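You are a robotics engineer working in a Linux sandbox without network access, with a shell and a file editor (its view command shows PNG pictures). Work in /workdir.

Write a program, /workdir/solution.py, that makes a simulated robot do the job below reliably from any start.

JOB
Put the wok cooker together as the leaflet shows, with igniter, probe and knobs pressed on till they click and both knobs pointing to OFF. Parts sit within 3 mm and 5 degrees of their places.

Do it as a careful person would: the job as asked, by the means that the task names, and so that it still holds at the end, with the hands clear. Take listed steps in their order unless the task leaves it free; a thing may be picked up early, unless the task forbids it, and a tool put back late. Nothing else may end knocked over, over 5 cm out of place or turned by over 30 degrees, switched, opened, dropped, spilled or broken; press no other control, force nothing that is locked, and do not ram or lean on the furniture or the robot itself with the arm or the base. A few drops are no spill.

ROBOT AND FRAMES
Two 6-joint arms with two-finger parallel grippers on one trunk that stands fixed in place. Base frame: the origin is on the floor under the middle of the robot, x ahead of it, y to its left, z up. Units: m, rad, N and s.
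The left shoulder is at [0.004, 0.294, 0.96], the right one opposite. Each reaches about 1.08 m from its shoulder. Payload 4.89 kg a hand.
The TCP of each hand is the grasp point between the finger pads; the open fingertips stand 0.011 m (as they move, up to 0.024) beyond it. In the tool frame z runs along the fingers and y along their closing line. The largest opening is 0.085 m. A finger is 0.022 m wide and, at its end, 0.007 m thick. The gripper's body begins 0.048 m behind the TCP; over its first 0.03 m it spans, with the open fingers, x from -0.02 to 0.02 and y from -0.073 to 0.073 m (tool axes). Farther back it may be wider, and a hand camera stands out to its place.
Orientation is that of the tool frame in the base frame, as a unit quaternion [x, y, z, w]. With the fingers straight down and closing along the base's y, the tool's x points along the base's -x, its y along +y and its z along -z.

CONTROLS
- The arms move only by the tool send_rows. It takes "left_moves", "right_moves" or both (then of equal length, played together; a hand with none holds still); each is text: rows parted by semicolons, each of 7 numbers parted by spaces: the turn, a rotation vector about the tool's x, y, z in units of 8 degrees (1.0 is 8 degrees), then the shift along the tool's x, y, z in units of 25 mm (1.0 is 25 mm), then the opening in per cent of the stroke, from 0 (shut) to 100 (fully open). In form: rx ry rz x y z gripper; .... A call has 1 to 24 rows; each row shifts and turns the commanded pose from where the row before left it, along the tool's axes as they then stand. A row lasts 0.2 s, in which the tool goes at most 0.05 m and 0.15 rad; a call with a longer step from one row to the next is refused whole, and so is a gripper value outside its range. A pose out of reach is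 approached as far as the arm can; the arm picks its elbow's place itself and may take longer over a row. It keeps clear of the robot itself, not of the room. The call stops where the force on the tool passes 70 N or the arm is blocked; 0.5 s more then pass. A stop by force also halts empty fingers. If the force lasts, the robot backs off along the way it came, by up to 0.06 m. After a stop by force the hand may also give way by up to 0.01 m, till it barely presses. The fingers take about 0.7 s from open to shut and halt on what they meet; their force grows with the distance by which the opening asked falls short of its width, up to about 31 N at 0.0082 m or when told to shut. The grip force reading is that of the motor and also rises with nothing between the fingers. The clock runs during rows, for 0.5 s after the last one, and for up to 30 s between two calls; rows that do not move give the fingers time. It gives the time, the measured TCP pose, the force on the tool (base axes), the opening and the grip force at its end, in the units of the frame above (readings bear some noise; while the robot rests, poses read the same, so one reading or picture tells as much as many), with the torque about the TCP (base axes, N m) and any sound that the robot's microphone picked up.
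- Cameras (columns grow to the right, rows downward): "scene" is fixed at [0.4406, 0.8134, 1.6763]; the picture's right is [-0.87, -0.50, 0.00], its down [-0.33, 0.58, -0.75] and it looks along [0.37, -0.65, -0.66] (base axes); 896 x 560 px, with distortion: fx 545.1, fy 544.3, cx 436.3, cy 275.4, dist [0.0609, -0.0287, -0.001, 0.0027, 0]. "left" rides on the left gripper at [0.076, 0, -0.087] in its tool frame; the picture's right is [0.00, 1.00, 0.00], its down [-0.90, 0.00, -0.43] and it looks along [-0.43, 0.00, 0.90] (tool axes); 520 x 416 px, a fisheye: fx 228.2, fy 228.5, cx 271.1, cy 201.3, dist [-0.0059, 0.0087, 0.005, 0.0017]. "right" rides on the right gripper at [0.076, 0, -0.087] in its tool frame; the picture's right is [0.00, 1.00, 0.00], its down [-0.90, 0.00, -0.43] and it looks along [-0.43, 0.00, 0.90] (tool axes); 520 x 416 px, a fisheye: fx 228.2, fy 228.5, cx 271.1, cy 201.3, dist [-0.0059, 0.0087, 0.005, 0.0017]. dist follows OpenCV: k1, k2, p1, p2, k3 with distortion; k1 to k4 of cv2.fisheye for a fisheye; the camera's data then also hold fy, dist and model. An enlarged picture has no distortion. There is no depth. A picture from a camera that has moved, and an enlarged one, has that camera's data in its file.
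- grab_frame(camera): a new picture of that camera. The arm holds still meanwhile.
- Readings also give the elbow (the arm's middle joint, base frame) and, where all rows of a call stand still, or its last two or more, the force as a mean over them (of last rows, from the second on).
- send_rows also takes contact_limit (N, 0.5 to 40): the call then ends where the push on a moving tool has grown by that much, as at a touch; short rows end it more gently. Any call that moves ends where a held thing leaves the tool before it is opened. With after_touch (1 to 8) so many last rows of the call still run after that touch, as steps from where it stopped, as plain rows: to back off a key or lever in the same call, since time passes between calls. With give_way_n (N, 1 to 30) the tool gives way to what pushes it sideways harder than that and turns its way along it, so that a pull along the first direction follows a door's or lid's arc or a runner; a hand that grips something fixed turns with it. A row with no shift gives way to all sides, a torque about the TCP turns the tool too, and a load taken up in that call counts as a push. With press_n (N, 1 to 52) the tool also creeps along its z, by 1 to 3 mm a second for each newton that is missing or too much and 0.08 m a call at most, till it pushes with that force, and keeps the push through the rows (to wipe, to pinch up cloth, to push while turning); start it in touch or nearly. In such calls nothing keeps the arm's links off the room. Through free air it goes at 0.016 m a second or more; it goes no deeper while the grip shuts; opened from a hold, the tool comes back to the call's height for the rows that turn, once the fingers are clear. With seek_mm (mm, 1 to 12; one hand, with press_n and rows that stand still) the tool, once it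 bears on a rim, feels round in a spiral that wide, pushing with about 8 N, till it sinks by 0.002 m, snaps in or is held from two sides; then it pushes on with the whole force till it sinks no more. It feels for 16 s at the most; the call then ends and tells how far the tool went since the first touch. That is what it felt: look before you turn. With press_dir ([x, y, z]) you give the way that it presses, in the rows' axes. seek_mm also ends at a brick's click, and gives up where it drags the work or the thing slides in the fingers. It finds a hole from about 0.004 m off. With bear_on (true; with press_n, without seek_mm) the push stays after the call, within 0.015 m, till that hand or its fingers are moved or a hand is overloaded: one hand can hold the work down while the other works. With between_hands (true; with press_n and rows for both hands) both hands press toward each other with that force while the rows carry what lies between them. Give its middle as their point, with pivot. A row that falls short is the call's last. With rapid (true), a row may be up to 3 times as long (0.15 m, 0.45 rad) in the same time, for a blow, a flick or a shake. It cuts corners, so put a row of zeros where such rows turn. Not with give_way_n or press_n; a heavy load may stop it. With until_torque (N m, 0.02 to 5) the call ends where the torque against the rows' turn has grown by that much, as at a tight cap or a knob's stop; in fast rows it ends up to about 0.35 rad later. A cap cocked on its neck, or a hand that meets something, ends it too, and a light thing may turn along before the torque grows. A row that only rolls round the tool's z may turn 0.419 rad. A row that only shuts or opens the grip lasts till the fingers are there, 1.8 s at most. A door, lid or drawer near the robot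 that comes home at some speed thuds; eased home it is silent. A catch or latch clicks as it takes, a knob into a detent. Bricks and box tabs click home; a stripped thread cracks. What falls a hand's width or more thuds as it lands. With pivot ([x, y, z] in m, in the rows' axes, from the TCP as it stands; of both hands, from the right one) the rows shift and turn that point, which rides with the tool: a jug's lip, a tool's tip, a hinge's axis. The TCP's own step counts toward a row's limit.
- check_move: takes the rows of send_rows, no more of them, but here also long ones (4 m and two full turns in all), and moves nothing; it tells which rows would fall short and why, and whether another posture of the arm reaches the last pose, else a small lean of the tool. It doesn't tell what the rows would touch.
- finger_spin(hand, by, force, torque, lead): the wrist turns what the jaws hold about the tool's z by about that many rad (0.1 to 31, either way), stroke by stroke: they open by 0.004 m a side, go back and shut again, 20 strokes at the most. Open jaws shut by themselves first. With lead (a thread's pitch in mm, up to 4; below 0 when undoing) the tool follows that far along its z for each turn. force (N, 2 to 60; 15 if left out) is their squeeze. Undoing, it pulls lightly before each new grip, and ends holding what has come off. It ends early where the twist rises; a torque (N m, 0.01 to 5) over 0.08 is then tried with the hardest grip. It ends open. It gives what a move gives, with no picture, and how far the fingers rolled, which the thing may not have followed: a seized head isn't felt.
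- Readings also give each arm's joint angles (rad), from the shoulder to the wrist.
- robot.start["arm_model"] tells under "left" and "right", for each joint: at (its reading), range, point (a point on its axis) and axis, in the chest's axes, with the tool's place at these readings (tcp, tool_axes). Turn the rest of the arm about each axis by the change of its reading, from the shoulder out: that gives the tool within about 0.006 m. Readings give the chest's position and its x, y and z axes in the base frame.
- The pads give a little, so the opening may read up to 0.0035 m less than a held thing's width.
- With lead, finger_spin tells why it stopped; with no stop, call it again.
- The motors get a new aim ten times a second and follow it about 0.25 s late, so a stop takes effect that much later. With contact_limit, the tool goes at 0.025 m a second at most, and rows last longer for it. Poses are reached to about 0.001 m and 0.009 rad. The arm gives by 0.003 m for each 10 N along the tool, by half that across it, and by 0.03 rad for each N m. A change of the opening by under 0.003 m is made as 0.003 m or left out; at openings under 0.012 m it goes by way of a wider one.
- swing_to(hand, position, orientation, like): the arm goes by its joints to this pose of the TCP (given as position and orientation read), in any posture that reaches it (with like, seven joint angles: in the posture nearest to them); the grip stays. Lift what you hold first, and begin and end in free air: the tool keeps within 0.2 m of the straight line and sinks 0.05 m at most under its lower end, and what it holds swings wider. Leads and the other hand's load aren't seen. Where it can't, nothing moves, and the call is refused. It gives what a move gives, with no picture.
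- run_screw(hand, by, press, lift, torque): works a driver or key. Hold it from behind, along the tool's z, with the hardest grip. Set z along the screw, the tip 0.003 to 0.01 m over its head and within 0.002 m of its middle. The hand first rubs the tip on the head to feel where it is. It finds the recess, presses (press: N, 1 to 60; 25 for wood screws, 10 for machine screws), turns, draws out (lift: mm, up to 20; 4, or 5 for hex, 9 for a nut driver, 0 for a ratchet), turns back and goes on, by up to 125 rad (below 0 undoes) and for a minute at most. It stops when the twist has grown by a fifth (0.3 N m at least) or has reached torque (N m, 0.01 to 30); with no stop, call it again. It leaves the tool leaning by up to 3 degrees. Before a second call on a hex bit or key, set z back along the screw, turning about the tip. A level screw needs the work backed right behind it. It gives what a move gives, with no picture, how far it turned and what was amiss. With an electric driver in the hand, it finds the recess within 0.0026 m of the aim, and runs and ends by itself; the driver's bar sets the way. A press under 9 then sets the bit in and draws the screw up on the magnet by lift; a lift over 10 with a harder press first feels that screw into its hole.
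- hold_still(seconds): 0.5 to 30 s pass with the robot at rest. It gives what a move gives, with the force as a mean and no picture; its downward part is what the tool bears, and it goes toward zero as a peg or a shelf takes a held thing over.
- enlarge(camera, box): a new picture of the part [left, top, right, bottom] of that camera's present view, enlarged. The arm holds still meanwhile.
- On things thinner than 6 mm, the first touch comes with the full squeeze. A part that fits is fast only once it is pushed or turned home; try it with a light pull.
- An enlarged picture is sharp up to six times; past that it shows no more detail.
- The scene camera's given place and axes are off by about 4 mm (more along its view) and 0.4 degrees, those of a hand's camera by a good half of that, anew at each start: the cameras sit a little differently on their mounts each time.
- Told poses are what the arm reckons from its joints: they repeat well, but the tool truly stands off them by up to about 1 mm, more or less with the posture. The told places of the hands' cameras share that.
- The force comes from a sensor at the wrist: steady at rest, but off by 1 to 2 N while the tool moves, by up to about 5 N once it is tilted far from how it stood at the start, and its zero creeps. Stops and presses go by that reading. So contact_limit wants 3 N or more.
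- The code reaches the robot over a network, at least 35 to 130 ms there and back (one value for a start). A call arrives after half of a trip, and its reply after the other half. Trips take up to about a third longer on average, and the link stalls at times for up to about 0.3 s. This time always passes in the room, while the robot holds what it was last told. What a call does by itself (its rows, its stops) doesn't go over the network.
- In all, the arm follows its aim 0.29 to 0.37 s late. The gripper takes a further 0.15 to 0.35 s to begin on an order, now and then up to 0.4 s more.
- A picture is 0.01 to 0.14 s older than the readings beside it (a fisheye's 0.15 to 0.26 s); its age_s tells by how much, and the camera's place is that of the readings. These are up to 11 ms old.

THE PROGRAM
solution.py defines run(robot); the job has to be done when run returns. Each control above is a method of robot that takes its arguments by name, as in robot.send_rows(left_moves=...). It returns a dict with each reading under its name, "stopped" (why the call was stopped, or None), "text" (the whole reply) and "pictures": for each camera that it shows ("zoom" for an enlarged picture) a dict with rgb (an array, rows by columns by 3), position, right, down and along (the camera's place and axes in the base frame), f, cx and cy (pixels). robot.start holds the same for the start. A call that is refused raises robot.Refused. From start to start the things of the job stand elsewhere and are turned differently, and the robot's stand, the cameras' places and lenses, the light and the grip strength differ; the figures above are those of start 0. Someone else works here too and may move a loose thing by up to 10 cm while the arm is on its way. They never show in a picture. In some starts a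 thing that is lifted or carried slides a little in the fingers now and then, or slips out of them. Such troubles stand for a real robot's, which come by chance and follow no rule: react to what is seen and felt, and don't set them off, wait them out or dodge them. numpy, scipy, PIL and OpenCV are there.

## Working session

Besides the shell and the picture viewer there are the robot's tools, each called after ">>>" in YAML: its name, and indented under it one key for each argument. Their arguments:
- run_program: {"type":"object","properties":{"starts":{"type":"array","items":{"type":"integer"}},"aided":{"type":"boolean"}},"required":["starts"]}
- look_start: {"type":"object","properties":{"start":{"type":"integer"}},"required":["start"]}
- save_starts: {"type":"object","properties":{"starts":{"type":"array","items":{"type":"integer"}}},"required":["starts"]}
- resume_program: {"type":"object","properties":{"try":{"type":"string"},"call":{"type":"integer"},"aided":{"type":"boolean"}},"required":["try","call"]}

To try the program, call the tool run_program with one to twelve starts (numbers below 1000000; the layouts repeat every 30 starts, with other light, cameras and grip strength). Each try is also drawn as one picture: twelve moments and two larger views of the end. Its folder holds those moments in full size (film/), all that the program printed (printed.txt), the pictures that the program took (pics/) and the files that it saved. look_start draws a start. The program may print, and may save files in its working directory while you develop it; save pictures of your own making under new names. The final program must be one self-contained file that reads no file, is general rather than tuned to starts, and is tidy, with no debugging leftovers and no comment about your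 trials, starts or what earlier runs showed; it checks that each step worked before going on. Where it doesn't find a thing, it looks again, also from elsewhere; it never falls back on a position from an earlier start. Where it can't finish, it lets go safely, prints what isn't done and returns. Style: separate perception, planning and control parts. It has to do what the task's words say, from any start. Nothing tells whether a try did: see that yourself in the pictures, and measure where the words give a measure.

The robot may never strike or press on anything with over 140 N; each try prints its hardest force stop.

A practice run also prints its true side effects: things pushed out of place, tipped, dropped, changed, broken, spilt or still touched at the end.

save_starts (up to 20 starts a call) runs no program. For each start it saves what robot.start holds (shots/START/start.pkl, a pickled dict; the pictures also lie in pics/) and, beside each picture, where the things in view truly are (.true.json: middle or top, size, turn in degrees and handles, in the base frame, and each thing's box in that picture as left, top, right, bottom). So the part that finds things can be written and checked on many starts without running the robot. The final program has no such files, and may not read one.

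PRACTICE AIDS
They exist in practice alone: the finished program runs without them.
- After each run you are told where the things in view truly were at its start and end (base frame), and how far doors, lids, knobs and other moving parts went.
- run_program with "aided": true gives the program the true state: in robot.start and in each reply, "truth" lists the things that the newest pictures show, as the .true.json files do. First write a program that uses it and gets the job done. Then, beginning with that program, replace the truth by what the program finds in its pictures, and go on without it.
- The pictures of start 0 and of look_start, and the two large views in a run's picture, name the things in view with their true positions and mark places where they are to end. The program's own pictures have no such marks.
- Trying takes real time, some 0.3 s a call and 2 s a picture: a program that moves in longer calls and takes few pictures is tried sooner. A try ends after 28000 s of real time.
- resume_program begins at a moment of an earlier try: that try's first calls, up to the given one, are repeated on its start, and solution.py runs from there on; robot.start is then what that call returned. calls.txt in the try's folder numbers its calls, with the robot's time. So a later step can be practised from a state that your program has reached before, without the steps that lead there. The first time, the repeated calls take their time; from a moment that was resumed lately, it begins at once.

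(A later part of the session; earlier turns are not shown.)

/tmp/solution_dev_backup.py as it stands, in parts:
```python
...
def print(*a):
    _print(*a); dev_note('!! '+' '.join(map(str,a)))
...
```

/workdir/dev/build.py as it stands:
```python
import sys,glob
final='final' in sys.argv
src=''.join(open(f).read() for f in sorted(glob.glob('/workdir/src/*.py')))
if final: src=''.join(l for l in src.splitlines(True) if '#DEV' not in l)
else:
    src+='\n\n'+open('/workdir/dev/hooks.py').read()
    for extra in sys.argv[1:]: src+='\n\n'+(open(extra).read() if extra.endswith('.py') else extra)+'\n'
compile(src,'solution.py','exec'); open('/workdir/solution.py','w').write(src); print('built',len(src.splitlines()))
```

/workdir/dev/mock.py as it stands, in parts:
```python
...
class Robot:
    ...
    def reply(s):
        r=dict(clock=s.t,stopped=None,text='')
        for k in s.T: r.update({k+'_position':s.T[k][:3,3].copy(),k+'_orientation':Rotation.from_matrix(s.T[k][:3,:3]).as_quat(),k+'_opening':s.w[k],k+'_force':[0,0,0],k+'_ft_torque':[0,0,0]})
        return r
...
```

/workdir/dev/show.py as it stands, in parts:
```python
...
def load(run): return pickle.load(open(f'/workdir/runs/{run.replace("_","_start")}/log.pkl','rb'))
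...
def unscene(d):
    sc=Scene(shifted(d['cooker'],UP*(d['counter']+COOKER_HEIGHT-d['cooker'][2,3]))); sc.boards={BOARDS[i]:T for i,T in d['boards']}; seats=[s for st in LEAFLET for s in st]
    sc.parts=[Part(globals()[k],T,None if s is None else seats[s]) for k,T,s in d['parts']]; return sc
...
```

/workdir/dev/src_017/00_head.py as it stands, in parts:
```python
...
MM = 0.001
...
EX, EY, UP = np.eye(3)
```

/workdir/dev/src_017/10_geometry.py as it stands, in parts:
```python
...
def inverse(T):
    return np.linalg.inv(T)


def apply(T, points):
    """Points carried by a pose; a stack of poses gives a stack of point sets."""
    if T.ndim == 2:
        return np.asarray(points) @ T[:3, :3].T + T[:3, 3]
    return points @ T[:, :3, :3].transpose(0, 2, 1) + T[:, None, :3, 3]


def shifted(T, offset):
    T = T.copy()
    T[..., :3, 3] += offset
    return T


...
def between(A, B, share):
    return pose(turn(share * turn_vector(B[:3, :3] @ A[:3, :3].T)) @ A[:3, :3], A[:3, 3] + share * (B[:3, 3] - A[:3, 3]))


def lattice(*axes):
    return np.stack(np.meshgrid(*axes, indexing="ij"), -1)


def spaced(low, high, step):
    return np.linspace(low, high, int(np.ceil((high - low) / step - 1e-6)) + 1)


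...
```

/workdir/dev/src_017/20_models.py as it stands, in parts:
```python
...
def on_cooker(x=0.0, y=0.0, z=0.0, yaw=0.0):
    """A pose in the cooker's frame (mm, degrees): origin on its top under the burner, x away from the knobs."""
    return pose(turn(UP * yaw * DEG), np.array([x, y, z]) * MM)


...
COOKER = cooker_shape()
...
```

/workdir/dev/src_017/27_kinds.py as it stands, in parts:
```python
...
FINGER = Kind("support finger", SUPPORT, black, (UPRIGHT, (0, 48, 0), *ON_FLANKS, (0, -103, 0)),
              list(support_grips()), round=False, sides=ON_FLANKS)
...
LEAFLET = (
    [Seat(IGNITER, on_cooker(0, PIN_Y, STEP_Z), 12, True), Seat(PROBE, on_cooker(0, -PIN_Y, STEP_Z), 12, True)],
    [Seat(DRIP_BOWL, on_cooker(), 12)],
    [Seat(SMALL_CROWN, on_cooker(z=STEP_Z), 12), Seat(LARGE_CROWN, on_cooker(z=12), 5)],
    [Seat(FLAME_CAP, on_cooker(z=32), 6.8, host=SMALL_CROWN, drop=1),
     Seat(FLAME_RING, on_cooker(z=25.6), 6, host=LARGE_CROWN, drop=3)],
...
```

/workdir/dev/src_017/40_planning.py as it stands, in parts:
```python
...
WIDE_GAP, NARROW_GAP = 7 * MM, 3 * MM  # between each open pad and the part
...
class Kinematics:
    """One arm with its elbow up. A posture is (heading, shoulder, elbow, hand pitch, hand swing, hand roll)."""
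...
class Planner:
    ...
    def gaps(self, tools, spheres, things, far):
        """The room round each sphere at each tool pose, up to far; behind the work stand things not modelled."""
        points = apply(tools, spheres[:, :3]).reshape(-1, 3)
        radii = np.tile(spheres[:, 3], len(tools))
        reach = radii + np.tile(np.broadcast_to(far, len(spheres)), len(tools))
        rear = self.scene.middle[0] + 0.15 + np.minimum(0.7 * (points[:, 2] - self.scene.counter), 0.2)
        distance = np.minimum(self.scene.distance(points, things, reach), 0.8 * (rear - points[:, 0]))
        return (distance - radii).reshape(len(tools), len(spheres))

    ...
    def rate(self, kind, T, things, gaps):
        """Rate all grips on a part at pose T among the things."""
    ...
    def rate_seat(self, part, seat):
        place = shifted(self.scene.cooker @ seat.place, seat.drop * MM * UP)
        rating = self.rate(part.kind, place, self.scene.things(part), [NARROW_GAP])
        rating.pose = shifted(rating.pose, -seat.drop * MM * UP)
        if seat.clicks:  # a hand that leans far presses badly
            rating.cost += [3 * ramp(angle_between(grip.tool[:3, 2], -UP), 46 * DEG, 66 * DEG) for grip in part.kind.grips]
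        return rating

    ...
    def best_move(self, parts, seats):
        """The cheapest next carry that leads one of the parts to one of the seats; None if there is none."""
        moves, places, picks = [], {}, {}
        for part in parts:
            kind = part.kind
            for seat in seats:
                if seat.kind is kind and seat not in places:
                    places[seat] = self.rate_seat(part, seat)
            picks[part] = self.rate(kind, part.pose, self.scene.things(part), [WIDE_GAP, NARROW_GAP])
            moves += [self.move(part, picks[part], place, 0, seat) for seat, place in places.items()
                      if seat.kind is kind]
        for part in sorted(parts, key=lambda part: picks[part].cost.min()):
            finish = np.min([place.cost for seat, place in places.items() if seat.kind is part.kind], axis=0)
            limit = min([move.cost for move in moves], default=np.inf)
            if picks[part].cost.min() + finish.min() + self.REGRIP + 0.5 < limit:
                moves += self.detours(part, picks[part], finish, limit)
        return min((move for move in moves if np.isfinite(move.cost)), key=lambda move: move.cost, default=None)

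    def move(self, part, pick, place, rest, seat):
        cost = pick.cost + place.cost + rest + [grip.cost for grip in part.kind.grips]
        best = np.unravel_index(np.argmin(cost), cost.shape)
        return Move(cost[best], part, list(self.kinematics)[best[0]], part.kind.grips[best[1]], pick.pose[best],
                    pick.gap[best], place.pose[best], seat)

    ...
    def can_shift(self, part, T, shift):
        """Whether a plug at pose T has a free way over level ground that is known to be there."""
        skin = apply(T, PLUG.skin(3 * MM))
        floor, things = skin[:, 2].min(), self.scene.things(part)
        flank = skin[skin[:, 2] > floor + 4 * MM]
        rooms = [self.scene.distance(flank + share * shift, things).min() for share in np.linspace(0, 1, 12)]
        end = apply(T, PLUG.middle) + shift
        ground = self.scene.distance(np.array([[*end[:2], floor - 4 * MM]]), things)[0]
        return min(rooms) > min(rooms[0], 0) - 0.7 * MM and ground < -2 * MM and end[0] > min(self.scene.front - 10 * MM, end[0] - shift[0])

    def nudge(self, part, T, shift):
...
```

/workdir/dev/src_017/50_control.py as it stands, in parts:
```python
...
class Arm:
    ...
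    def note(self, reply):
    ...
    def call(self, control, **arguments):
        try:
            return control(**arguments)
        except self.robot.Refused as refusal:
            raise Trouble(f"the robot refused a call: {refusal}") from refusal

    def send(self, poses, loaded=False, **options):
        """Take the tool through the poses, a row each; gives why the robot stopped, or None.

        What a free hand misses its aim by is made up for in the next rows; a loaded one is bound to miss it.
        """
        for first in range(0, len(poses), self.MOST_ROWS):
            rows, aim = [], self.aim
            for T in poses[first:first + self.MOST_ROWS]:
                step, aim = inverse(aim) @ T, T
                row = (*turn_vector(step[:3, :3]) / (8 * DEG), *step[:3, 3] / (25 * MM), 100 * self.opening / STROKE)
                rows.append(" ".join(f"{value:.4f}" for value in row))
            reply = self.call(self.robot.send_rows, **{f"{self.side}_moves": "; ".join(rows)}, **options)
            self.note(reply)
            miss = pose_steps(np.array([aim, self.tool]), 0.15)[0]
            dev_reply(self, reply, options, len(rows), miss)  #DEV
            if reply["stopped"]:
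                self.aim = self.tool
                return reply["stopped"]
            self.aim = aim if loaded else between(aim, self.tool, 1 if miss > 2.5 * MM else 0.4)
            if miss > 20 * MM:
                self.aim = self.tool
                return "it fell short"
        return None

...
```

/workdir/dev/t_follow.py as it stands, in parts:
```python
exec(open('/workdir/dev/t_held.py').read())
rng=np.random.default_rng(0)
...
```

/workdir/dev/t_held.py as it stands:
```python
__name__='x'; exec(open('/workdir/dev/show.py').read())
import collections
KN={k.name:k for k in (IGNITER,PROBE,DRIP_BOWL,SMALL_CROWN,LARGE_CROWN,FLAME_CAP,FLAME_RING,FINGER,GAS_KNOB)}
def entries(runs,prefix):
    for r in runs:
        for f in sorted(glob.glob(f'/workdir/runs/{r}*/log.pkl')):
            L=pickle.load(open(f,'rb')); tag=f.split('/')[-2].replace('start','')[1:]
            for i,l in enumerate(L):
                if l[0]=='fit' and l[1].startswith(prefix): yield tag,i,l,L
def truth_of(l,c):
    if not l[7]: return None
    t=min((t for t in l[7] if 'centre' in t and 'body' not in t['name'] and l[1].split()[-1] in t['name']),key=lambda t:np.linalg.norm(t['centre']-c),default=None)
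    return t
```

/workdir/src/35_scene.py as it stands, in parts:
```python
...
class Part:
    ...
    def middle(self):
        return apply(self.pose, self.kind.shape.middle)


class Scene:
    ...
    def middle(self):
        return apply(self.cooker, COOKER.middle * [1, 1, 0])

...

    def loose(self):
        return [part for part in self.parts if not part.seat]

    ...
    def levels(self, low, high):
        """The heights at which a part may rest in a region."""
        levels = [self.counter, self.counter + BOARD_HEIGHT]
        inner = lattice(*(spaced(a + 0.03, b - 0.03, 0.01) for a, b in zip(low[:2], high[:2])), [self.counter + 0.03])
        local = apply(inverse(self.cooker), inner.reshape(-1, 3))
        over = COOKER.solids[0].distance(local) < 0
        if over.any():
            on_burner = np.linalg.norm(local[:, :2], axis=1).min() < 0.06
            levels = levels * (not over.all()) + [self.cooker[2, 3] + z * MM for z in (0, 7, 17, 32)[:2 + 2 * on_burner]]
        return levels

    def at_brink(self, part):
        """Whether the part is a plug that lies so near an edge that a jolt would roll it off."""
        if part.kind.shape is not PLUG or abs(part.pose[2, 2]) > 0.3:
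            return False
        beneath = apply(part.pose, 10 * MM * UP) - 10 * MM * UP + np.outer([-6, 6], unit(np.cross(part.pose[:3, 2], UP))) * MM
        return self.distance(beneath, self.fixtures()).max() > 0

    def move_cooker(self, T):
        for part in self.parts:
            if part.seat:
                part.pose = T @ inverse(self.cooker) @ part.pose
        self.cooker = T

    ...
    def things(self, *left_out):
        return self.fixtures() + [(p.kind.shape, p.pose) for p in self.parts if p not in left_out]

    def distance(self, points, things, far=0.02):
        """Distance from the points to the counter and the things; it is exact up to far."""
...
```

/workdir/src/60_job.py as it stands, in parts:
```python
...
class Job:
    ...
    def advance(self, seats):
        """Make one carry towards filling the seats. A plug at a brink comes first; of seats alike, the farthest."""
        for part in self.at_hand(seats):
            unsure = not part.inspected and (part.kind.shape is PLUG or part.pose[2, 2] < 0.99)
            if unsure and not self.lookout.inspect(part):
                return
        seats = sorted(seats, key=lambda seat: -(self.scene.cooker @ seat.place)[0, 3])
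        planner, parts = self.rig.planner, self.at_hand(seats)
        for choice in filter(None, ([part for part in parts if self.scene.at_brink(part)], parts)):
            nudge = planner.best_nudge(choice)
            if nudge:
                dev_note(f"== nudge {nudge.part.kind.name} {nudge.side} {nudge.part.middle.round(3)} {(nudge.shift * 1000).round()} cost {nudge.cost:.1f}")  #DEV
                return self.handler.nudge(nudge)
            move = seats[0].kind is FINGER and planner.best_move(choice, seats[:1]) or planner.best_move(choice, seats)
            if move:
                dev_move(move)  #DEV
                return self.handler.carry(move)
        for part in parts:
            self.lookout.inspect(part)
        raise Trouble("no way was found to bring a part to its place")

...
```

```bash
cd /workdir; cp -r src dev/src_021; python3 - <<'E'
import re
def sub(f,a,b):
    s=open(f).read(); assert s.count(a)==1,(f,a,s.count(a)); open(f,'w').write(s.replace(a,b))
P='src/40_planning.py'
sub(P,"""        rear = self.scene.middle[0] + 0.15 + np.minimum(0.7 * (points[:, 2] - self.scene.counter), 0.2)
""","""        rear = self.scene.rear(points[:, 1]) + np.minimum(0.7 * (points[:, 2] - self.scene.counter), 0.2)
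""")
sub(P,"""        rating.pose = shifted(rating.pose, -seat.drop * MM * UP)
""","""        rating.pose = shifted(rating.pose, -seat.drop * MM * UP)
        if self.scene.obstructed(part, place):
            rating.cost += np.inf
""")
sub(P,"""        moves, places, picks = [], {}, {}
        for part in parts:
            kind = part.kind
            for seat in seats:
                if seat.kind is kind and seat not in places:
                    places[seat] = self.rate_seat(part, seat)
            picks[part] = self.rate(kind, part.pose, self.scene.things(part), [WIDE_GAP, NARROW_GAP])
            moves += [self.move(part, picks[part], place, 0, seat) for seat, place in places.items()
                      if seat.kind is kind]
        for part in sorted(parts, key=lambda part: picks[part].cost.min()):
            finish = np.min([place.cost for seat, place in places.items() if seat.kind is part.kind], axis=0)
""","""        picks = {part: self.rate(part.kind, part.pose, self.scene.things(part), [WIDE_GAP, NARROW_GAP]) for part in parts}
        places = {part: {seat: self.rate_seat(part, seat) for seat in seats if seat.kind is part.kind} for part in parts}
        moves = [self.move(part, picks[part], place, 0, seat) for part in parts for seat, place in places[part].items()]
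        for part in sorted(parts, key=lambda part: picks[part].cost.min()):
            finish = np.min([place.cost for place in places[part].values()], axis=0)
""")
sub(P,"""        ground = self.scene.distance(np.array([[*end[:2], floor - 4 * MM]]), things)[0]
        return min(rooms) > min(rooms[0], 0) - 0.7 * MM and ground < -2 * MM and end[0] > min(self.scene.front - 10 * MM, end[0] - shift[0])
""","""        borne = self.scene.distance(np.array([[*end[:2], floor - 6 * MM]]), things)[0] < -2 * MM
        return borne and min(rooms) > min(rooms[0], 0) - 0.7 * MM and (shift[0] > 0 or end[0] > self.scene.front - 10 * MM)
""")
S='src/35_scene.py'
sub(S,"""    def loose(self):
""","""    def rear(self, y):
        \"\"\"How far back the counter is free at each y: to just behind the cooker, or behind a part that lies there.\"\"\"
        limits = [part.middle[0] + 0.07 - np.maximum(np.abs(y - part.middle[1]) - 0.1, 0)
                  for part in self.loose() if part.middle[0] > self.middle[0] + 0.08]
        return np.maximum.reduce([self.middle[0] + 0.15 + 0 * y, *limits])

    def loose(self):
""")
sub(S,"""    def move_cooker(self, T):
""","""    def on_cooker(self, part):
        return COOKER.solids[0].distance(apply(inverse(self.cooker), np.array([[*part.middle[:2], self.counter + 0.03]])))[0] < 0

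    def obstructed(self, part, place):
        \"\"\"Whether another loose part lies in the way of a part that is lowered to a place.\"\"\"
        skin = apply(np.array([shifted(place, height * UP) for height in (0, 0.015, 0.03)]), part.kind.shape.skin(4 * MM))
        return any(other.kind.shape.distance(apply(inverse(other.pose), skin.reshape(-1, 3))).min() < 2 * MM
                   for other in self.loose() if other is not part and self.on_cooker(other))

    def move_cooker(self, T):
""")
J='src/60_job.py'
sub(J,"""        \"\"\"Make one carry towards filling the seats. A plug at a brink comes first; of seats alike, the farthest.\"\"\"
""","""        \"\"\"Make one carry towards filling the seats. A part in an awkward place comes first; of seats alike, the farthest.\"\"\"
""")
sub(J,"""        for choice in filter(None, ([part for part in parts if self.scene.at_brink(part)], parts)):
""","""        urgent = [part for part in parts if self.scene.at_brink(part) or self.scene.on_cooker(part)]
        for choice in filter(None, (urgent, parts)):
""")
E
grep -n "def on_cooker" -A4 src/*.py; python3 dev/lg.py 021_2173 | cut -c1-330 | sed -n '28,120p'
```

```text
src/20_models.py:65:def on_cooker(x=0.0, y=0.0, z=0.0, yaw=0.0):
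src/20_models.py-66-    """A pose in the cooker's frame (mm, degrees): origin on its top under the burner, x away from the knobs."""
src/20_models.py-67-    return pose(turn(UP * yaw * DEG), np.array([x, y, z]) * MM)
src/20_models.py-68-
src/20_models.py-69-
--
src/35_scene.py:84:    def on_cooker(self, part):
src/35_scene.py-85-        return COOKER.solids[0].distance(apply(inverse(self.cooker), np.array([[*part.middle[:2], self.counter + 0.03]])))[0] < 0
src/35_scene.py-86-
src/35_scene.py-87-    def obstructed(self, part, place):
src/35_scene.py-88-        """Whether another loose part lies in the way of a part that is lowered to a place."""
[231] #112 pick bowl: c0.56 s0.57 n481 mv[1.1 0.2 -0.2] tn[0 0.1 0] | [0.1 0.8 1.5] t0 ; grip 3.8 reads 2.4
[243] #118 held bowl: c0.50 s0.54 n336 mv[2.3 -0.4 -1.9] tn[1.2 -0.8 1.2] | [0.8 0.3 0.8] t2
[243] #119 assembly: c0.62 s0.62 n875 mv[-0.2 -0.7 0.6] tn[0 0.1 0] | [1.5 0.7 1.1] t0 ; 9 F[0 0 0] w2.4 touch ; off [0.7 -0.3 -0.4] ; off [0.7 -0.3 -0.4] ; off [0.7 -0.3 -0.4]
[258] #126 cooker check: c0.00 s0.00 n0 mv[0 0 0] tn[0 0 0] | [1.3 0 1.6] t0
[258] #127 check bowl: c0.57 s0.52 n1021 mv[0.5 -1 0] tn[-0.1 -0.3 0] | [1 0 1.8] t0
[262] #129 follow: c0.45 s0.56 n521 mv[-0.4 -0.3 0] tn[0 0 -0.1] | [1.7 0.4 1.6] t0
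[270] #133 inspect: 1.47 [0.529 0.471 0.918] t33
[270] == grey left cost 0.0 tilt 0/0 gap 7 grip 1
[274] #135 pick grey: c0.62 s0.61 n315 mv[0.7 0.3 -0.3] tn[0.2 -0.3 0] | [0.3 -0.5 1] t0 ; grip 20.4 reads 20.4
[286] #141 held grey: c0.63 s0.66 n202 mv[0.3 0 0.1] tn[0.3 0.1 -0.2] | [0.4 0 0.7] t1
[286] #142 assembly: c0.48 s0.50 n785 mv[0.7 0 0.3] tn[0 -0.2 0.1] | [0.6 0 1.3] t0 ; 9 F[0 0 0] w19.9 touch ; off [0.3 0.2 0.5] ; off [0.3 0.2 0.5] ; off [0.3 0.2 0.5]
[294] == brass left cost 0.1 tilt 21/12 gap 7 grip 2
[298] #148 pick brass: c0.65 s0.63 n259 mv[1 0.1 -0.1] tn[0.1 -1.5 0.3] | [-0.7 0 1.3] t34 ; grip 38.0 reads 36.7
[310] #154 held brass: c0.72 s0.74 n212 mv[-0.4 0.7 -0.6] tn[0 -0.2 0] | [0.1 -1 1.1] t0
[310] #155 assembly: c0.56 s0.53 n724 mv[0.5 0.8 1.2] tn[-0.2 -0.2 -0.2] | [0.8 -0.8 0.4] t0 ; 9 F[-1 -1 1] w36.7 touch ; off [0.1 -0.6 -0.1] ; off [0.1 -0.6 -0.1] ; off [0.1 -0.6 -0.1]
[327] #162 cooker check: c0.00 s0.00 n0 mv[0 0 0] tn[0 0 0] | [1.3 0 1.6] t0
[327] #163 check grey: c0.71 s0.71 n672 mv[0.1 1.1 0.2] tn[-0.2 0 0] | [0.4 -0.2 1.7] t0
[327] #164 check brass: c0.71 s0.76 n456 mv[-0.1 0.7 -0.4] tn[0 -0.8 0] | [0.5 -0.5 2.2] t0
[331] #166 follow: c0.42 s0.56 n350 mv[-0.8 -0.1 0] tn[0 0 0] | [2.1 0.2 1.6] t0
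[331] == ring left cost 0.0 tilt 0/0 gap 7 grip 1
[334] #168 pick ring: c0.62 s0.56 n302 mv[-0.2 0.2 -0.1] tn[-0.1 -0.3 0] | [0.5 -0.4 1] t0 ; grip 22.9 reads 22.8
[346] #174 held ring: c0.83 s0.72 n204 mv[-0.1 0.4 0.3] tn[0.1 0 0.2] | [-0.1 -1.2 0.7] t1
[346] #175 assembly: c0.50 s0.50 n852 mv[0.5 1 -0.2] tn[0 -0.1 0] | [0.8 -1 1.8] t0 ; 9 F[0 0 -1] w22.8 touch ; off [0.3 -0.3 2.2] ; off [0.3 -0.3 2.2] ; off [0.3 -0.3 2.2]
[354] == cap right cost 0.8 tilt 12/12 gap 7 grip 25
[362] #182 pick cap: c0.82 s0.72 n157 mv[0.5 0.8 -0.1] tn[0 0 0] | [-0.2 -0.3 0.6] t0 ; grip 39.0 reads 38.9
[374] #188 held cap: c0.79 s0.71 n123 mv[-0.3 -0.2 0.2] tn[0.3 0 0] | [0.3 -0.9 1] t1
[374] #189 assembly: c0.44 s0.49 n978 mv[0.9 0.9 0.2] tn[0 0 0.2] | [0.4 -0.9 1.4] t0 ; 9 F[-1 1 2] w38.9 touch ; off [0 -0.2 1.2] ; off [0 -0.2 1.2] ; off [0 -0.2 1.2]
[391] #196 cooker check: c0.00 s0.00 n0 mv[0 0 0] tn[0 0 0] | [1.3 0 1.6] t0
[391] #197 check cap: c0.72 s0.71 n316 mv[0.5 0.1 -0.1] tn[0.3 -0.2 0] | [0 0 1.8] t0
[391] #198 check ring: c0.56 s0.56 n770 mv[0.1 0.7 0.5] tn[0.3 0.4 0] | [0.4 0.3 1.7] t0
[395] #200 follow: c0.35 s0.49 n335 mv[-0.3 0.4 0] tn[0 0 0.3] | [1.6 -0.5 1.6] t0
[404] #204 inspect: finger 1.12 [0.61 -0.466 0.907] t95
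[414] #208 inspect: finger 1.13 [0.776 -0.275 0.911] t93
[414] == finger right cost 0.3 tilt 12/12 gap 7 grip 14
[418] #210 pick finger: c0.67 s0.62 n193 mv[-0.1 0.2 0.1] tn[0 0 -0.1] | [-0.4 -0.6 0.3] t0 ; grip 12.0 reads 12.0 ; F[6 -8 18] w12.0 ; F[0 1 1] w0.0 stopped in row 1 (right hand): the held thing left the tool; the commanded pose is now the measured one
[434] !! Trouble: the right arm stopped on its way: stopped in row 1 (right hand): the held thing left the tool; the commanded pose is now the measured one.
[436] #219 follow: c0.40 s0.48 n335 mv[-0.5 0.6 0] tn[0 0 0.5] | [1.8 -0.6 1.6] t0
[444] #223 comb: finger 0.98 [0.827 -0.017 1.007] t108
[461] #227 inspect: finger 0.98 [0.827 -0.017 1.007] t108
[461] == finger right cost 1.6 tilt 25/25 gap 7 grip 26
[471] #229 pick finger: c0.69 s0.67 n126 mv[-1.2 -0.1 0.4] tn[0.1 0.3 -0.2] | [0.1 -0.4 0.2] t0 ; grip 12.0 reads 12.0 ; F[-1 2 8] w12.0
[483] #235 held finger: c0.72 s0.68 n92 mv[0 0 0.3] tn[0 -0.1 0.2] | [0.4 -0.3 -0.4] t0
[483] #236 assembly: c0.00 s0.79 n25 mv[-0.7 -0.7 0] tn[0 0 0] | [2 0.8 1.6] t0 ; F[0 1 -1] w12.0 ; 9 F[1 1 0] w12.0 touch ; off [0.7 -0.4 1.1] ; off [0.7 -0.4 1.1] ; off [0.7 -0.4 1.1]
[492] == finger >> right cost 3.9 tilt 45/51 gap 7 grip 39
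[504] #243 pick finger: c0.44 s0.40 n195 mv[0 -0.2 0] tn[-1.2 -1.1 -0.1] | [-0.6 0.8 1.7] t95 ; grip 30.0 reads 29.5
[518] #249 held finger: c0.81 s0.76 n85 mv[-0.7 0.2 -0.8] tn[-0.2 0.6 0] | [-0.5 -0.4 0.7] t1 ; 4 F[1 2 0] w29.5 touch
[526] == finger left cost 0.2 tilt 0/0 gap 7 grip 12
[535] #256 pick finger: c0.68 s0.64 n194 mv[-0.4 0.6 0.8] tn[0.3 0 -0.2] | [0.2 -1 1] t0 ; grip 12.0 reads 12.0
[547] #262 held finger: c0.67 s0.60 n123 mv[-0.7 -0.7 0.6] tn[-0.5 0.6 0] | [-0.8 -0.7 0.1] t0
[547] #263 assembly: c0.13 s0.64 n81 mv[1.2 0.2 -0.1] tn[0 0 0] | [0.1 -0.1 1.7] t0 ; 9 F[-1 -1 -2] w12.0 touch ; off [0.2 -0.5 1.6] ; off [0.2 -0.5 1.6] ; off [0.2 -0.5 1.6]
[556] == finger >> right cost 5.0 tilt 23/24 gap 7 grip 47
[566] #270 pick finger: c0.45 s0.43 n156 mv[0.1 0.2 0.2] tn[0.3 -0.4 -0.1] | [0 -0.1 0.7] t93 ; grip 30.0 reads 29.5
[579] #276 held finger: c0.73 s0.73 n73 mv[-0.4 -0.6 -3.7] tn[0.2 0.5 0.7] | [0.3 0.3 -1.6] t93 ; 4 F[-1 0 -2] w29.5 touch
[592] #284 inspect: finger 1.40 [0.581 -0.151 0.92] t94
[592] == finger right cost 1.9 tilt 52/43 gap 7 grip 35
[597] #286 pick finger: c0.67 s0.62 n194 mv[0.1 0 -0.3] tn[0 0.3 -0.3] | [-0.7 0 1.1] t95 ; grip 30.0 reads 29.5
[611] #292 held finger: c0.84 s0.82 n81 mv[-0.2 0.1 -0.1] tn[0.4 0.4 0] | [0.8 0 -0.3] t0
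[611] #293 assembly: c0.37 s0.55 n210 mv[-2 1.5 -0.3] tn[0.1 0 0] | [3.3 -1.5 1.9] t0 ; 9 F[-2 0 -3] w29.5 touch ; off [0.7 -0.5 8.5] ; off [0.7 -0.5 8.5] ; seek F[-2 0 1] w29.5 sank ; off [1.2 -0.6 2.4]
[631] #302 inspect: finger 0.88 [0.914 -0.111 0.909] t95
[631] !! Trouble: no way was found to bring a part to its place.
[639] #304 follow: c0.40 s0.49 n245 mv[0.3 0.4 0] tn[0 0 0.7] | [1 -0.5 1.6] t0
[652] #309 inspect: finger 1.01 [0.913 -0.111 0.909] t95
[652] !! Trouble: no way was found to bring a part to its place.
[658] #311 follow: c0.39 s0.49 n243 mv[0.5 0.1 0] tn[0 0 0.5] | [0.8 -0.2 1.6] t0
[667] #315 inspect: finger 1.02 [0.914 -0.111 0.909] t95
[667] !! Trouble: no way was found to bring a part to its place.
[672] #317 follow: c0.42 s0.52 n238 mv[0.3 0.3 0] tn[0 0 0.6] | [1 -0.3 1.6] t0
[681] #321 inspect: finger 1.01 [0.914 -0.111 0.91] t95
[681] !! Trouble: no way was found to bring a part to its place.
[686] #323 follow: c0.41 s0.50 n243 mv[0.5 0.2 0] tn[0 0 0.6] | [0.8 -0.3 1.6] t0
[695] #327 inspect: finger 1.01 [0.913 -0.111 0.909] t95
[695] !! Trouble: no way was found to bring a part to its place.
[700] #329 follow: c0.42 s0.52 n241 mv[0.3 0.2 0] tn[0 0 0.6] | [1 -0.3 1.6] t0
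[709] #333 inspect: finger 1.01 [0.913 -0.111 0.909] t95
[709] !! Trouble: no way was found to bring a part to its place.
[714] #335 follow: c0.42 s0.51 n238 mv[0 0.4 0] tn[0 0 0.5] | [1.3 -0.5 1.6] t0
[723] #339 inspect: finger 1.01 [0.913 -0.111 0.909] t95
[723] !! Trouble: no way was found to bring a part to its place.
[729] #341 follow: c0.42 s0.51 n240 mv[0.5 0.3 0] tn[0 0 0.5] | [0.8 -0.4 1.6] t0
[737] #345 inspect: finger 0.99 [0.913 -0.111 0.909] t95
[737] !! Trouble: no way was found to bring a part to its place.
[743] #347 follow: c0.40 s0.50 n238 mv[-0.1 0 0] tn[0 0 0.6] | [1.4 -0.1 1.6] t0
[751] #351 inspect: finger 1.01 [0.914 -0.111 0.91] t95
[751] !! Trouble: no way was found to bring a part to its place.
[757] #353 follow: c0.41 s0.50 n240 mv[0 -0.1 0] tn[0 0 0.5] | [1.3 0 1.6] t0
[765] #357 inspect: finger 1.02 [0.913 -0.111 0.909] t95
[765] !! Trouble: no way was found to bring a part to its place.
[771] #359 follow: c0.41 s0.50 n240 mv[0.6 0.2 0] tn[0 0 0.5] | [0.7 -0.3 1.6] t0
[779] #363 inspect: finger 1.00 [0.913 -0.111 0.909] t95
[779] !! Trouble: no way was found to bring a part to its place.
[785] #365 follow: c0.39 s0.50 n240 mv[0 0 0] tn[0 0 0.5] | [1.3 -0.1 1.6] t0
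[793] #369 inspect: finger 1.01 [0.913 -0.111 0.91] t95
[793] !! Trouble: no way was found to bring a part to its place.
```

```bash
cd /workdir; grep -h -E "^\[[0-9]+\]    [lr] n[0-9]+  miss" runs/01[4-7]*/log.txt runs/021*/log.txt | python3 -c "
import sys,re,numpy as np
rows=[]
for l in sys.stdin:
    m=re.search(r'miss ([\d.]+) F\[(.*?)\]',l); F=np.array(m.group(2).split(),float)
    if np.linalg.norm(F)>6 and float(m.group(1))>2.5 and 'heard' not in l: print(l[:130].rstrip())
" | head -60; grep -n "F\[ 6. -8. 18" -B6 -A3 runs/021_start2173/log.txt | cut -c1-200
```

```text
[98]    l n2  miss 3.3 F[-1.  0.  6.] w13.6
[99]    l n1  miss 5.0 F[-1.  0.  8.] w13.6
[100]    l n1  miss 6.6 F[-1. -0. 11.] w13.6
[128]    l n2  miss 3.6 F[ 1. -2.  6.] w14.1
[129]    l n1  miss 5.4 F[-2. -2.  9.] w14.1
[130]    l n1  miss 6.8 F[ 1. -2. 12.] w14.1
[131]    l n1  miss 6.8 F[-2. -2.  9.] w14.1
[471]    r n2  miss 3.3 F[-1. -1.  8.] w14.1
[472]    r n1  miss 5.1 F[-1. -1. 10.] w14.1
[473]    r n1  miss 6.8 F[ 1.  0. 14.] w14.1
[474]    r n1  miss 8.5 F[-1. -1. 18.] w14.1
[507]    r n2  miss 3.3 F[ 0. -0.  8.] w36.1
[508]    r n1  miss 5.0 F[-1.  1. 10.] w36.1
[508]    r n1  miss 6.6 F[-1. -1. 12.] w36.1
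[509]    r n1  miss 8.3 F[-1. -1. 16.] w36.1
[101]    l n2  miss 3.3 F[-0.  0.  7.] w14.1
[102]    l n1  miss 5.0 F[-1.  1.  9.] w14.1
[103]    l n1  miss 6.8 F[-1.  2. 13.] w14.1
[135]    l n1  miss 5.1 F[-1. -1.  8.] w14.1
[552]    l n1  miss 4.5 F[-1. -0.  9.] w14.1
[553]    l n1  miss 6.2 F[-0. -0. 12.] w14.1
[554]    l n1  miss 7.8 F[-0. -0. 15.] w14.1
[590]    l n1  miss 4.7 F[-2. -1. 10.] w14.1
[592]    l n1  miss 6.4 F[-0. -0. 11.] w14.1
[592]    l n1  miss 8.1 F[-0.  0. 14.] w14.1
[594]    l n1  miss 9.9 F[ 0.  0. 18.] w14.1
[594]    l n1  miss 11.7 F[-3. -0. 21.] w14.1
[596]    l n1  miss 13.5 F[ 2. -2. 23.] w14.1
[596]    l n1  miss 15.3 F[-2. -0. 25.] w14.1
[598]    l n1  miss 17.0 F[ 2. -2. 29.] w14.1
[625]    l n2  miss 3.0 F[ 1. -4.  8.] w36.5
[626]    l n1  miss 4.7 F[-2. -4. 10.] w36.5
[627]    l n1  miss 6.4 F[-0. -2. 13.] w36.5
[628]    l n1  miss 8.2 F[-0. -3. 17.] w36.5
[629]    l n1  miss 9.9 F[-1. -3. 20.] w36.5
[630]    l n1  miss 11.7 F[-0. -3. 22.] w36.5
[110]    l n2  miss 3.6 F[ 2. -4. 17.] w13.7
[143]    l n2  miss 3.7 F[-4. -0.  9.] w14.0
[144]    l n1  miss 5.4 F[-4.  1. 12.] w14.0
[145]    l n1  miss 6.2 F[-4. -0. 15.] w14.0
[451]    r n2  miss 3.3 F[3. 0. 8.] w14.0
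[452]    r n1  miss 5.1 F[ 3.  0. 10.] w14.0
[453]    r n1  miss 6.7 F[ 0. -1. 14.] w14.0
[454]    r n1  miss 8.4 F[ 2. -0. 17.] w14.0
[493]    l n1  miss 4.4 F[ 2.  2. 11.] w14.0
[86]    l n2  miss 3.2 F[-3.  0. 11.] w14.1
[87]    l n1  miss 4.6 F[-0. -1. 14.] w14.1
[88]    l n1  miss 6.3 F[-0. -1. 16.] w14.1
[117]    l n2  miss 3.3 F[ 0. -1.  9.] w14.1
[118]    l n1  miss 5.0 F[ 1. -1. 13.] w14.1
[118]    l n1  miss 6.1 F[ 2.  0. 13.] w14.1
[421]    l n2  miss 3.2 F[-0. -0.  9.] w14.1
[422]    l n1  miss 5.0 F[ 1. -1. 12.] w14.1
[422]    l n1  miss 6.7 F[-0.  2. 16.] w14.1
[455]    r n2  miss 3.1 F[ 1. -0.  8.] w14.1
[456]    r n1  miss 4.8 F[ 1. -1. 10.] w14.1
[457]    r n1  miss 6.4 F[ 1. -1. 13.] w14.1
[458]    r n1  miss 7.8 F[ 0. -2. 16.] w14.1
[99]    l n2  miss 3.7 F[2. 0. 7.] w14.1
[100]    l n1  miss 5.4 F[2. 0. 8.] w14.1
121-[395] #200 follow: c0.35 s0.49 n335 mv[-0.3  0.4 -0. ] tn[0.  0.  0.3] | [ 1.6 -0.5  1.6] t0
122-[404] #204 inspect: finger 1.12 [ 0.61  -0.466  0.907] t95
123-[414] #208 inspect: finger 1.13 [ 0.776 -0.275  0.911] t93
124-[414] == support finger right cost 0.3 tilt 12/12 gap 7 grip 14
125-[418] #210 pick support finger: c0.67 s0.62 n193 mv[-0.1  0.2  0.1] tn[ 0.   0.  -0.1] | [-0.4 -0.6  0.3] t0
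126-[424] grip 12.0 reads 12.0
127:[431]    r n24  miss 10.5 F[ 6. -8. 18.] w12.0  
128-[432]    r n1  miss 10.9 F[-0.  1.  1.] w0.0 stopped in row 1 (right hand): the held thing left the tool; the commanded pose is now the measured one 
129-[434] !! Trouble: the right arm stopped on its way: stopped in row 1 (right hand): the held thing left the tool; the commanded pose is now the measured one.
130-[436] #219 follow: c0.40 s0.48 n335 mv[-0.5  0.6 -0. ] tn[0.  0.  0.5] | [ 1.8 -0.6  1.6] t0Traceback (most recent call last):
  File "<string>", line 6, in <module>
    if np.linalg.norm(F)>6 and float(m.group(1))>2.5 and 'heard' not in l: print(l[:130].rstrip())
                                                                           ~~~~~^^^^^^^^^^^^^^^^^^
BrokenPipeError: [Errno 32] Broken pipe
```

```bash
cd /workdir; python3 dev/build.py; cat > /tmp/a.py <<'E'
exec(open('/workdir/dev/t_held.py').read())
L=pickle.load(open('/workdir/runs/021_start2173/log.pkl','rb'))
for i in range(209,219):
    l=L[i]
    if l[0]=='reply': print(i,l[1],re.sub(r'left[^\n]*\n','',l[2])[:700].replace('\n',' | '))
sc=unscene(L[210][6])
print(sc.cooker.round(3)); print([(p.kind.name,p.middle.round(3)) for p in sc.parts])
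E
sed -i '1i import re' /tmp/a.py; python3 /tmp/a.py; cat dev/show.py | head -30
```

```text
built 2474
209 417.5 clock: 417.5 | right_position: [0.6115, -0.2477, 1.0168] | right_orientation: [0.1, 0.989, 0.011, -0.11] | right_force: [0.0, 0.2, -0.2] | right_ft_torque: [0.01, 0.02, 0.0] | right_opening: 0.0852 | right_grip_force: 0.1 | right_joint angles: [0.045, 0.312, 0.0, 1.491, 1.588, 1.517, 0.243] | right_elbow: [0.19, -0.4071, 1.364] | right joints allow a turn about the tool's z of: [2.793, -3.142] | chest position: [0.0, -0.0, 0.96] | chest axes: [[1.0, 0.0, 0.0], [0.0, 1.0, 0.0], [0.0, 0.0, 1.0]]
211 419.7 clock: 419.7 | right_position: [0.6089, -0.2465, 1.0047] | right_orientation: [0.1, 0.989, 0.011, -0.11] | right_force: [-0.8, 0.0, 0.2] | right_ft_torque: [0.02, -0.1, -0.01] | right_opening: 0.0256 | right_grip_force: 0.1 | right_joint angles: [0.047, 0.316, 0.0, 1.518, 1.618, 1.517, 0.243] | right_elbow: [0.192, -0.4069, 1.3643] | right joints allow a turn about the tool's z of: [2.793, -3.316] | chest position: [0.0, -0.0, 0.96] | chest axes: [[1.0, 0.0, 0.0], [0.0, 1.0, 0.0], [0.0, 0.0, 1.0]]
212 422.5 clock: 422.5 | right_position: [0.6019, -0.2454, 0.9694] | right_orientation: [0.1, 0.989, 0.011, -0.11] | right_force: [-0.5, 0.3, 0.6] | right_ft_torque: [-0.04, -0.08, 0.03] | right_opening: 0.0256 | right_grip_force: 0.1 | right_joint angles: [0.051, 0.326, 0.0, 1.597, 1.709, 1.515, 0.246] | right_elbow: [0.1962, -0.406, 1.3628] | right joints allow a turn about the tool's z of: [2.793, -3.316] | chest position: [0.0, -0.0, 0.96] | chest axes: [[1.0, 0.0, 0.0], [0.0, 1.0, 0.0], [0.0, 0.0, 1.0]]
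213 423.9 clock: 423.9 | right_position: [0.6018, -0.2454, 0.9695] | right_orientation: [0.1, 0.989, 0.015, -0.108] | right_force: [-0.4, 0.9, 0.8] | right_mean force: [-0.57, 0.61, 0.56] | right_ft_torque: [-0.08, -0.03, 0.02] | right_opening: 0.012 | right_grip_force: 24.9 | right_joint angles: [0.047, 0.323, 0.0, 1.604, 1.717, 1.511, 0.243] | right_elbow: [0.194, -0.407, 1.3631] | right joints allow a turn about the tool's z of: [2.793, -3.316] | chest position: [0.0, -0.0, 0.96] | chest axes: [[1.0, 0.0, 0.0], [0.0, 1.0, 0.0], [0.0, 0.0, 1.0]]
214 425.4 clock: 425.4 | right_position: [0.6013, -0.2454, 1.0019] | right_orientation: [0.1, 0.989, 0.014, -0.107] | right_force: [-0.8, 0.3, -2.8] | right_ft_torque: [-0.03, -0.09, 0.0] | right_opening: 0.012 | right_grip_force: 25.0 | right_joint angles: [0.047, 0.297, 0.0, 1.552, 1.639, 1.511, 0.243] | right_elbow: [0.1841, -0.4071, 1.3659] | right joints allow a turn about the tool's z of: [2.793, -3.316] | chest position: [0.0, -0.0, 0.96] | chest axes: [[1.0, 0.0, 0.0], [0.0, 1.0, 0.0], [0.0, 0.0, 1.0]]
215 431.1 clock: 431.1 | right_position: [0.8104, 0.0046, 1.0595] | right_orientation: [0.916, -0.381, 0.113, 0.045] | right_force: [5.5, -7.7, 17.8] | right_ft_torque: [-0.51, -0.25, -0.02] | right_opening: 0.012 | right_grip_force: 25.1 | right_joint angles: [0.422, 0.997, 0.0, 0.332, 1.419, 1.798, -1.941] | right_elbow: [0.383, -0.2671, 1.1911] | right joints allow a turn about the tool's z of: [4.887, -1.047] | chest position: [-0.0003, -0.0001, 0.96] | chest axes: [[1.0, 0.0, 0.0003], [0.0, 1.0, 0.0002], [-0.0003, -0.0002, 1.0]]
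216 432.0 clock: 432.0 | right_position: [0.8052, 0.0122, 1.0402] | right_orientation: [0.921, -0.377, 0.088, 0.037] | right_force: [-0.1, 1.1, 1.3] | right_ft_torque: [-0.05, 0.06, 0.01] | right_opening: 0.0 | right_grip_force: 20.0 | right_joint angles: [0.421, 0.995, 0.0, 0.372, 1.436, 1.751, -1.951] | right_elbow: [0.383, -0.2679, 1.1921] | right joints allow a turn about the tool's z of: [4.887, -1.047] | chest position: [0.0001, -0.0, 0.96] | chest axes: [[1.0, 0.0, -0.0001], [0.0, 1.0, 0.0], [0.0001, 0.0, 1.0]] | stopped in row 1 (right hand): the held thing left the tool; the commanded pose is now the measured one
217 433.6 clock: 433.6 | right_position: [0.8055, 0.012, 1.072] | right_orientation: [0.921, -0.378, 0.088, 0.037] | right_force: [-0.1, 0.9, 0.2] | right_ft_torque: [-0.15, 0.03, 0.0] | right_opening: 0.0 | right_grip_force: 20.5 | right_joint angles: [0.419, 1.093, 0.0, 0.093, 1.255, 1.749, -1.951] | right_elbow: [0.4021, -0.26, 1.155] | right joints allow a turn about the tool's z of: [4.887, -1.047] | chest position: [0.0, -0.0, 0.96] | chest axes: [[1.0, 0.0, 0.0], [0.0, 1.0, 0.0], [0.0, 0.0, 1.0]]
218 436.4 clock: 436.4 | right_position: [0.6009, 0.1375, 1.1712] | right_orientation: [0.842, -0.498, 0.204, -0.036] | right_force: [0.5, 0.8, 0.8] | right_ft_torque: [-0.13, 0.13, -0.03] | right_opening: 0.0852 | right_grip_force: 0.0 | right_joint angles: [0.74, 0.618, 0.0, 0.782, 1.6, 1.941, -1.37] | right_elbow: [0.237, -0.2489, 1.3059] | right joints allow a turn about the tool's z of: [4.363, -1.571] | chest position: [0.0, -0.0, 0.96] | chest axes: [[1.0, 0.0, 0.0], [0.0, 1.0, 0.0], [0.0, 0.0, 1.0]]
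[[ 1.    -0.002  0.001  0.731]
 [ 0.002  1.    -0.     0.085]
 [-0.001  0.     1.     0.96 ]
 [ 0.     0.     0.     1.   ]]
[('knob', array([ 0.513, -0.298,  0.923])), ('support finger', array([ 0.617, -0.249,  0.944])), ('flame cap', array([0.731, 0.086, 1.   ])), ('support finger', array([ 0.69 , -0.383,  0.943])), ('knob', array([ 0.617, -0.339,  0.923])), ('flame ring', array([0.731, 0.086, 0.992])), ('drip bowl', array([0.73 , 0.084, 0.969])), ('grey crown', array([0.731, 0.085, 0.983])), ('flame probe', array([0.731, 0.057, 0.992])), ('igniter', array([0.731, 0.113, 0.992])), ('brass crown', array([0.731, 0.086, 0.989])), ('support finger', array([ 0.61 , -0.466,  0.907])), ('support finger', array([ 0.776, -0.275,  0.911]))]
"""show.py run_start idx idx ... : montage of logged fits"""
exec(open('/workdir/dev/env.py').read())
def load(run): return pickle.load(open(f'/workdir/runs/{run.replace("_","_start")}/log.pkl','rb'))
def unpack(p):
    rgb=cv2.imdecode(np.frombuffer(p['jpg'],np.uint8),1)[...,::-1].copy()
    return View(dict(rgb=rgb,f=p['f'],cx=p['cx'],cy=p['cy']),p['camera'],p['hand'],p['distance'])
def unscene(d):
    sc=Scene(shifted(d['cooker'],UP*(d['counter']+COOKER_HEIGHT-d['cooker'][2,3]))); sc.boards={BOARDS[i]:T for i,T in d['boards']}; seats=[s for st in LEAFLET for s in st]
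    sc.parts=[Part(globals()[k],T,None if s is None else seats[s]) for k,T,s in d['parts']]; return sc
if __name__=='__main__':
    ims=[]; size=380; cols=4
    for a in sys.argv[1:]:
        if '_' in a: L=load(a); continue
        if a[0]=='s': size=int(a[1:]); continue
        if a[0]=='c': cols=int(a[1:]); continue
        raw=a.endswith('r'); a=a.rstrip('r'); i,_,sel=a.partition(':'); l=L[int(i)]
        vs=l[5] if l[0]=='fit' else l[2]
        if sel: vs=[vs[int(k)] for k in sel]
        for p in vs:
            v=unpack(p); im=gam(v.rgb[...,::-1]).copy()
            if raw: pass
            elif l[0]=='fit': overlay(globals()[l[2]],l[3],v,.002,im=im)
            else:
                for q in unscene(l[3]).parts: overlay(q.kind.shape,q.pose,v,.003,im=im)
            cv2.putText(im,a+' '+l[1],(5,22),0,.7,(0,255,255),2); ims.append(im)
    mont(ims,min(cols,len(ims)),size)
```

```bash
cd /workdir; python3 - <<'E'
def sub(f,a,b):
    s=open(f).read(); assert s.count(a)==1,(f,a,s.count(a)); open(f,'w').write(s.replace(a,b))
C='src/50_control.py'
sub(C,"""            reply = self.call(self.robot.send_rows, **{f"{self.side}_moves": "; ".join(rows)}, **options)
            self.note(reply)
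""","""            reply = self.call(self.robot.send_rows, **{f"{self.side}_moves": "; ".join(rows)}, **options)
            strain = np.linalg.norm(reply[f"{self.side}_force"]) - np.linalg.norm(self.force)
            self.note(reply)
""")
sub(C,"""            self.aim = aim if loaded else between(aim, self.tool, 1 if miss > 2.5 * MM else 0.4)
""","""            if not loaded and not options and miss > 4 * MM and strain > 8:
                self.aim = aim
                return "it met something"
            self.aim = aim if loaded else between(aim, self.tool, 1 if miss > 2.5 * MM else 0.4)
""")
S='src/35_scene.py'
sub(S,"""    def on_cooker(self, part):
        return COOKER.solids[0].distance(apply(inverse(self.cooker), np.array([[*part.middle[:2], self.counter + 0.03]])))[0] < 0
""","""    def over_cooker(self, points):
        \"\"\"Which of the points lie within the cooker's outline, as seen from above.\"\"\"
        return COOKER.solids[0].distance(apply(inverse(self.cooker), points * [1, 1, 0] + (self.counter + 0.03) * UP)) < 0

    def lying_on_cooker(self):
        return [part for part in self.loose() if self.over_cooker(part.middle[None])[0]]
""")
sub(S,"""for other in self.loose() if other is not part and self.on_cooker(other))""","""for other in self.lying_on_cooker() if other is not part)""")
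sub(S,"""        inner = lattice(*(spaced(a + 0.03, b - 0.03, 0.01) for a, b in zip(low[:2], high[:2])), [self.counter + 0.03])
        local = apply(inverse(self.cooker), inner.reshape(-1, 3))
        over = COOKER.solids[0].distance(local) < 0
        if over.any():
            on_burner = np.linalg.norm(local[:, :2], axis=1).min() < 0.06
""","""        inner = lattice(*(spaced(a + 0.03, b - 0.03, 0.01) for a, b in zip(low[:2], high[:2])), [0]).reshape(-1, 3)
        over = self.over_cooker(inner)
        if over.any():
            on_burner = np.linalg.norm(inner[:, :2] - self.cooker[:2, 3], axis=1).min() < 0.06
""")
J='src/60_job.py'
sub(J,"""self.scene.at_brink(part) or self.scene.on_cooker(part)]""","""self.scene.at_brink(part) or part in self.scene.lying_on_cooker()]""")
E
python3 dev/build.py; cat > /tmp/a.py <<'E'
exec(open('/workdir/dev/t_held.py').read())
import time
L=pickle.load(open('/workdir/runs/021_start2173/log.pkl','rb'))
kin={s:Kinematics(s,[0,0,.96]) for s in('left','right')}
def show(m):
    if m is None: return print('none')
    print(m.part.kind.name,m.part.middle.round(3),m.side,round(m.cost,2),m.seat and LEAFLET[4].index(m.seat),m.target[:3,3].round(3), (m.source@m.grip.tool)[:3,2].round(2))
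for i in (227,302):
    sc=unscene(L[i][3]); P=Planner(sc,kin)
    seats=[s for s in LEAFLET[4] if not any(p.seat is s for p in sc.parts)]
    seats=sorted(seats,key=lambda s:-(sc.cooker@s.place)[0,3])
    parts=[p for p in sc.loose() if p.kind is FINGER]
    print(i,[p.middle.round(3) for p in sc.lying_on_cooker()], sc.middle.round(3))
    t=time.time()
    if sc.lying_on_cooker():
        show(P.best_move(sc.lying_on_cooker(),seats[:1])); show(P.best_move(sc.lying_on_cooker(),seats))
    show(P.best_move(parts,seats[:1])); show(P.best_move(parts,seats)); print(time.time()-t)
E
python3 /tmp/a.py
```

```text
built 2481
227 [array([ 0.827, -0.017,  1.007])] [0.702 0.085 0.96 ]
none
none
none
support finger [ 0.69  -0.383  0.943] right 0.13 3 [0.649 0.003 0.96 ] [ 0. -0. -1.]
0.656151533126831
302 [] [0.702 0.085 0.96 ]
support finger [ 0.914 -0.111  0.909] right 4.01 None [ 0.538 -0.127  0.91 ] [ 0.69  0.14 -0.71]
support finger [ 0.914 -0.111  0.909] right 4.01 None [ 0.538 -0.127  0.91 ] [ 0.69  0.14 -0.71]
2.511617422103882
```

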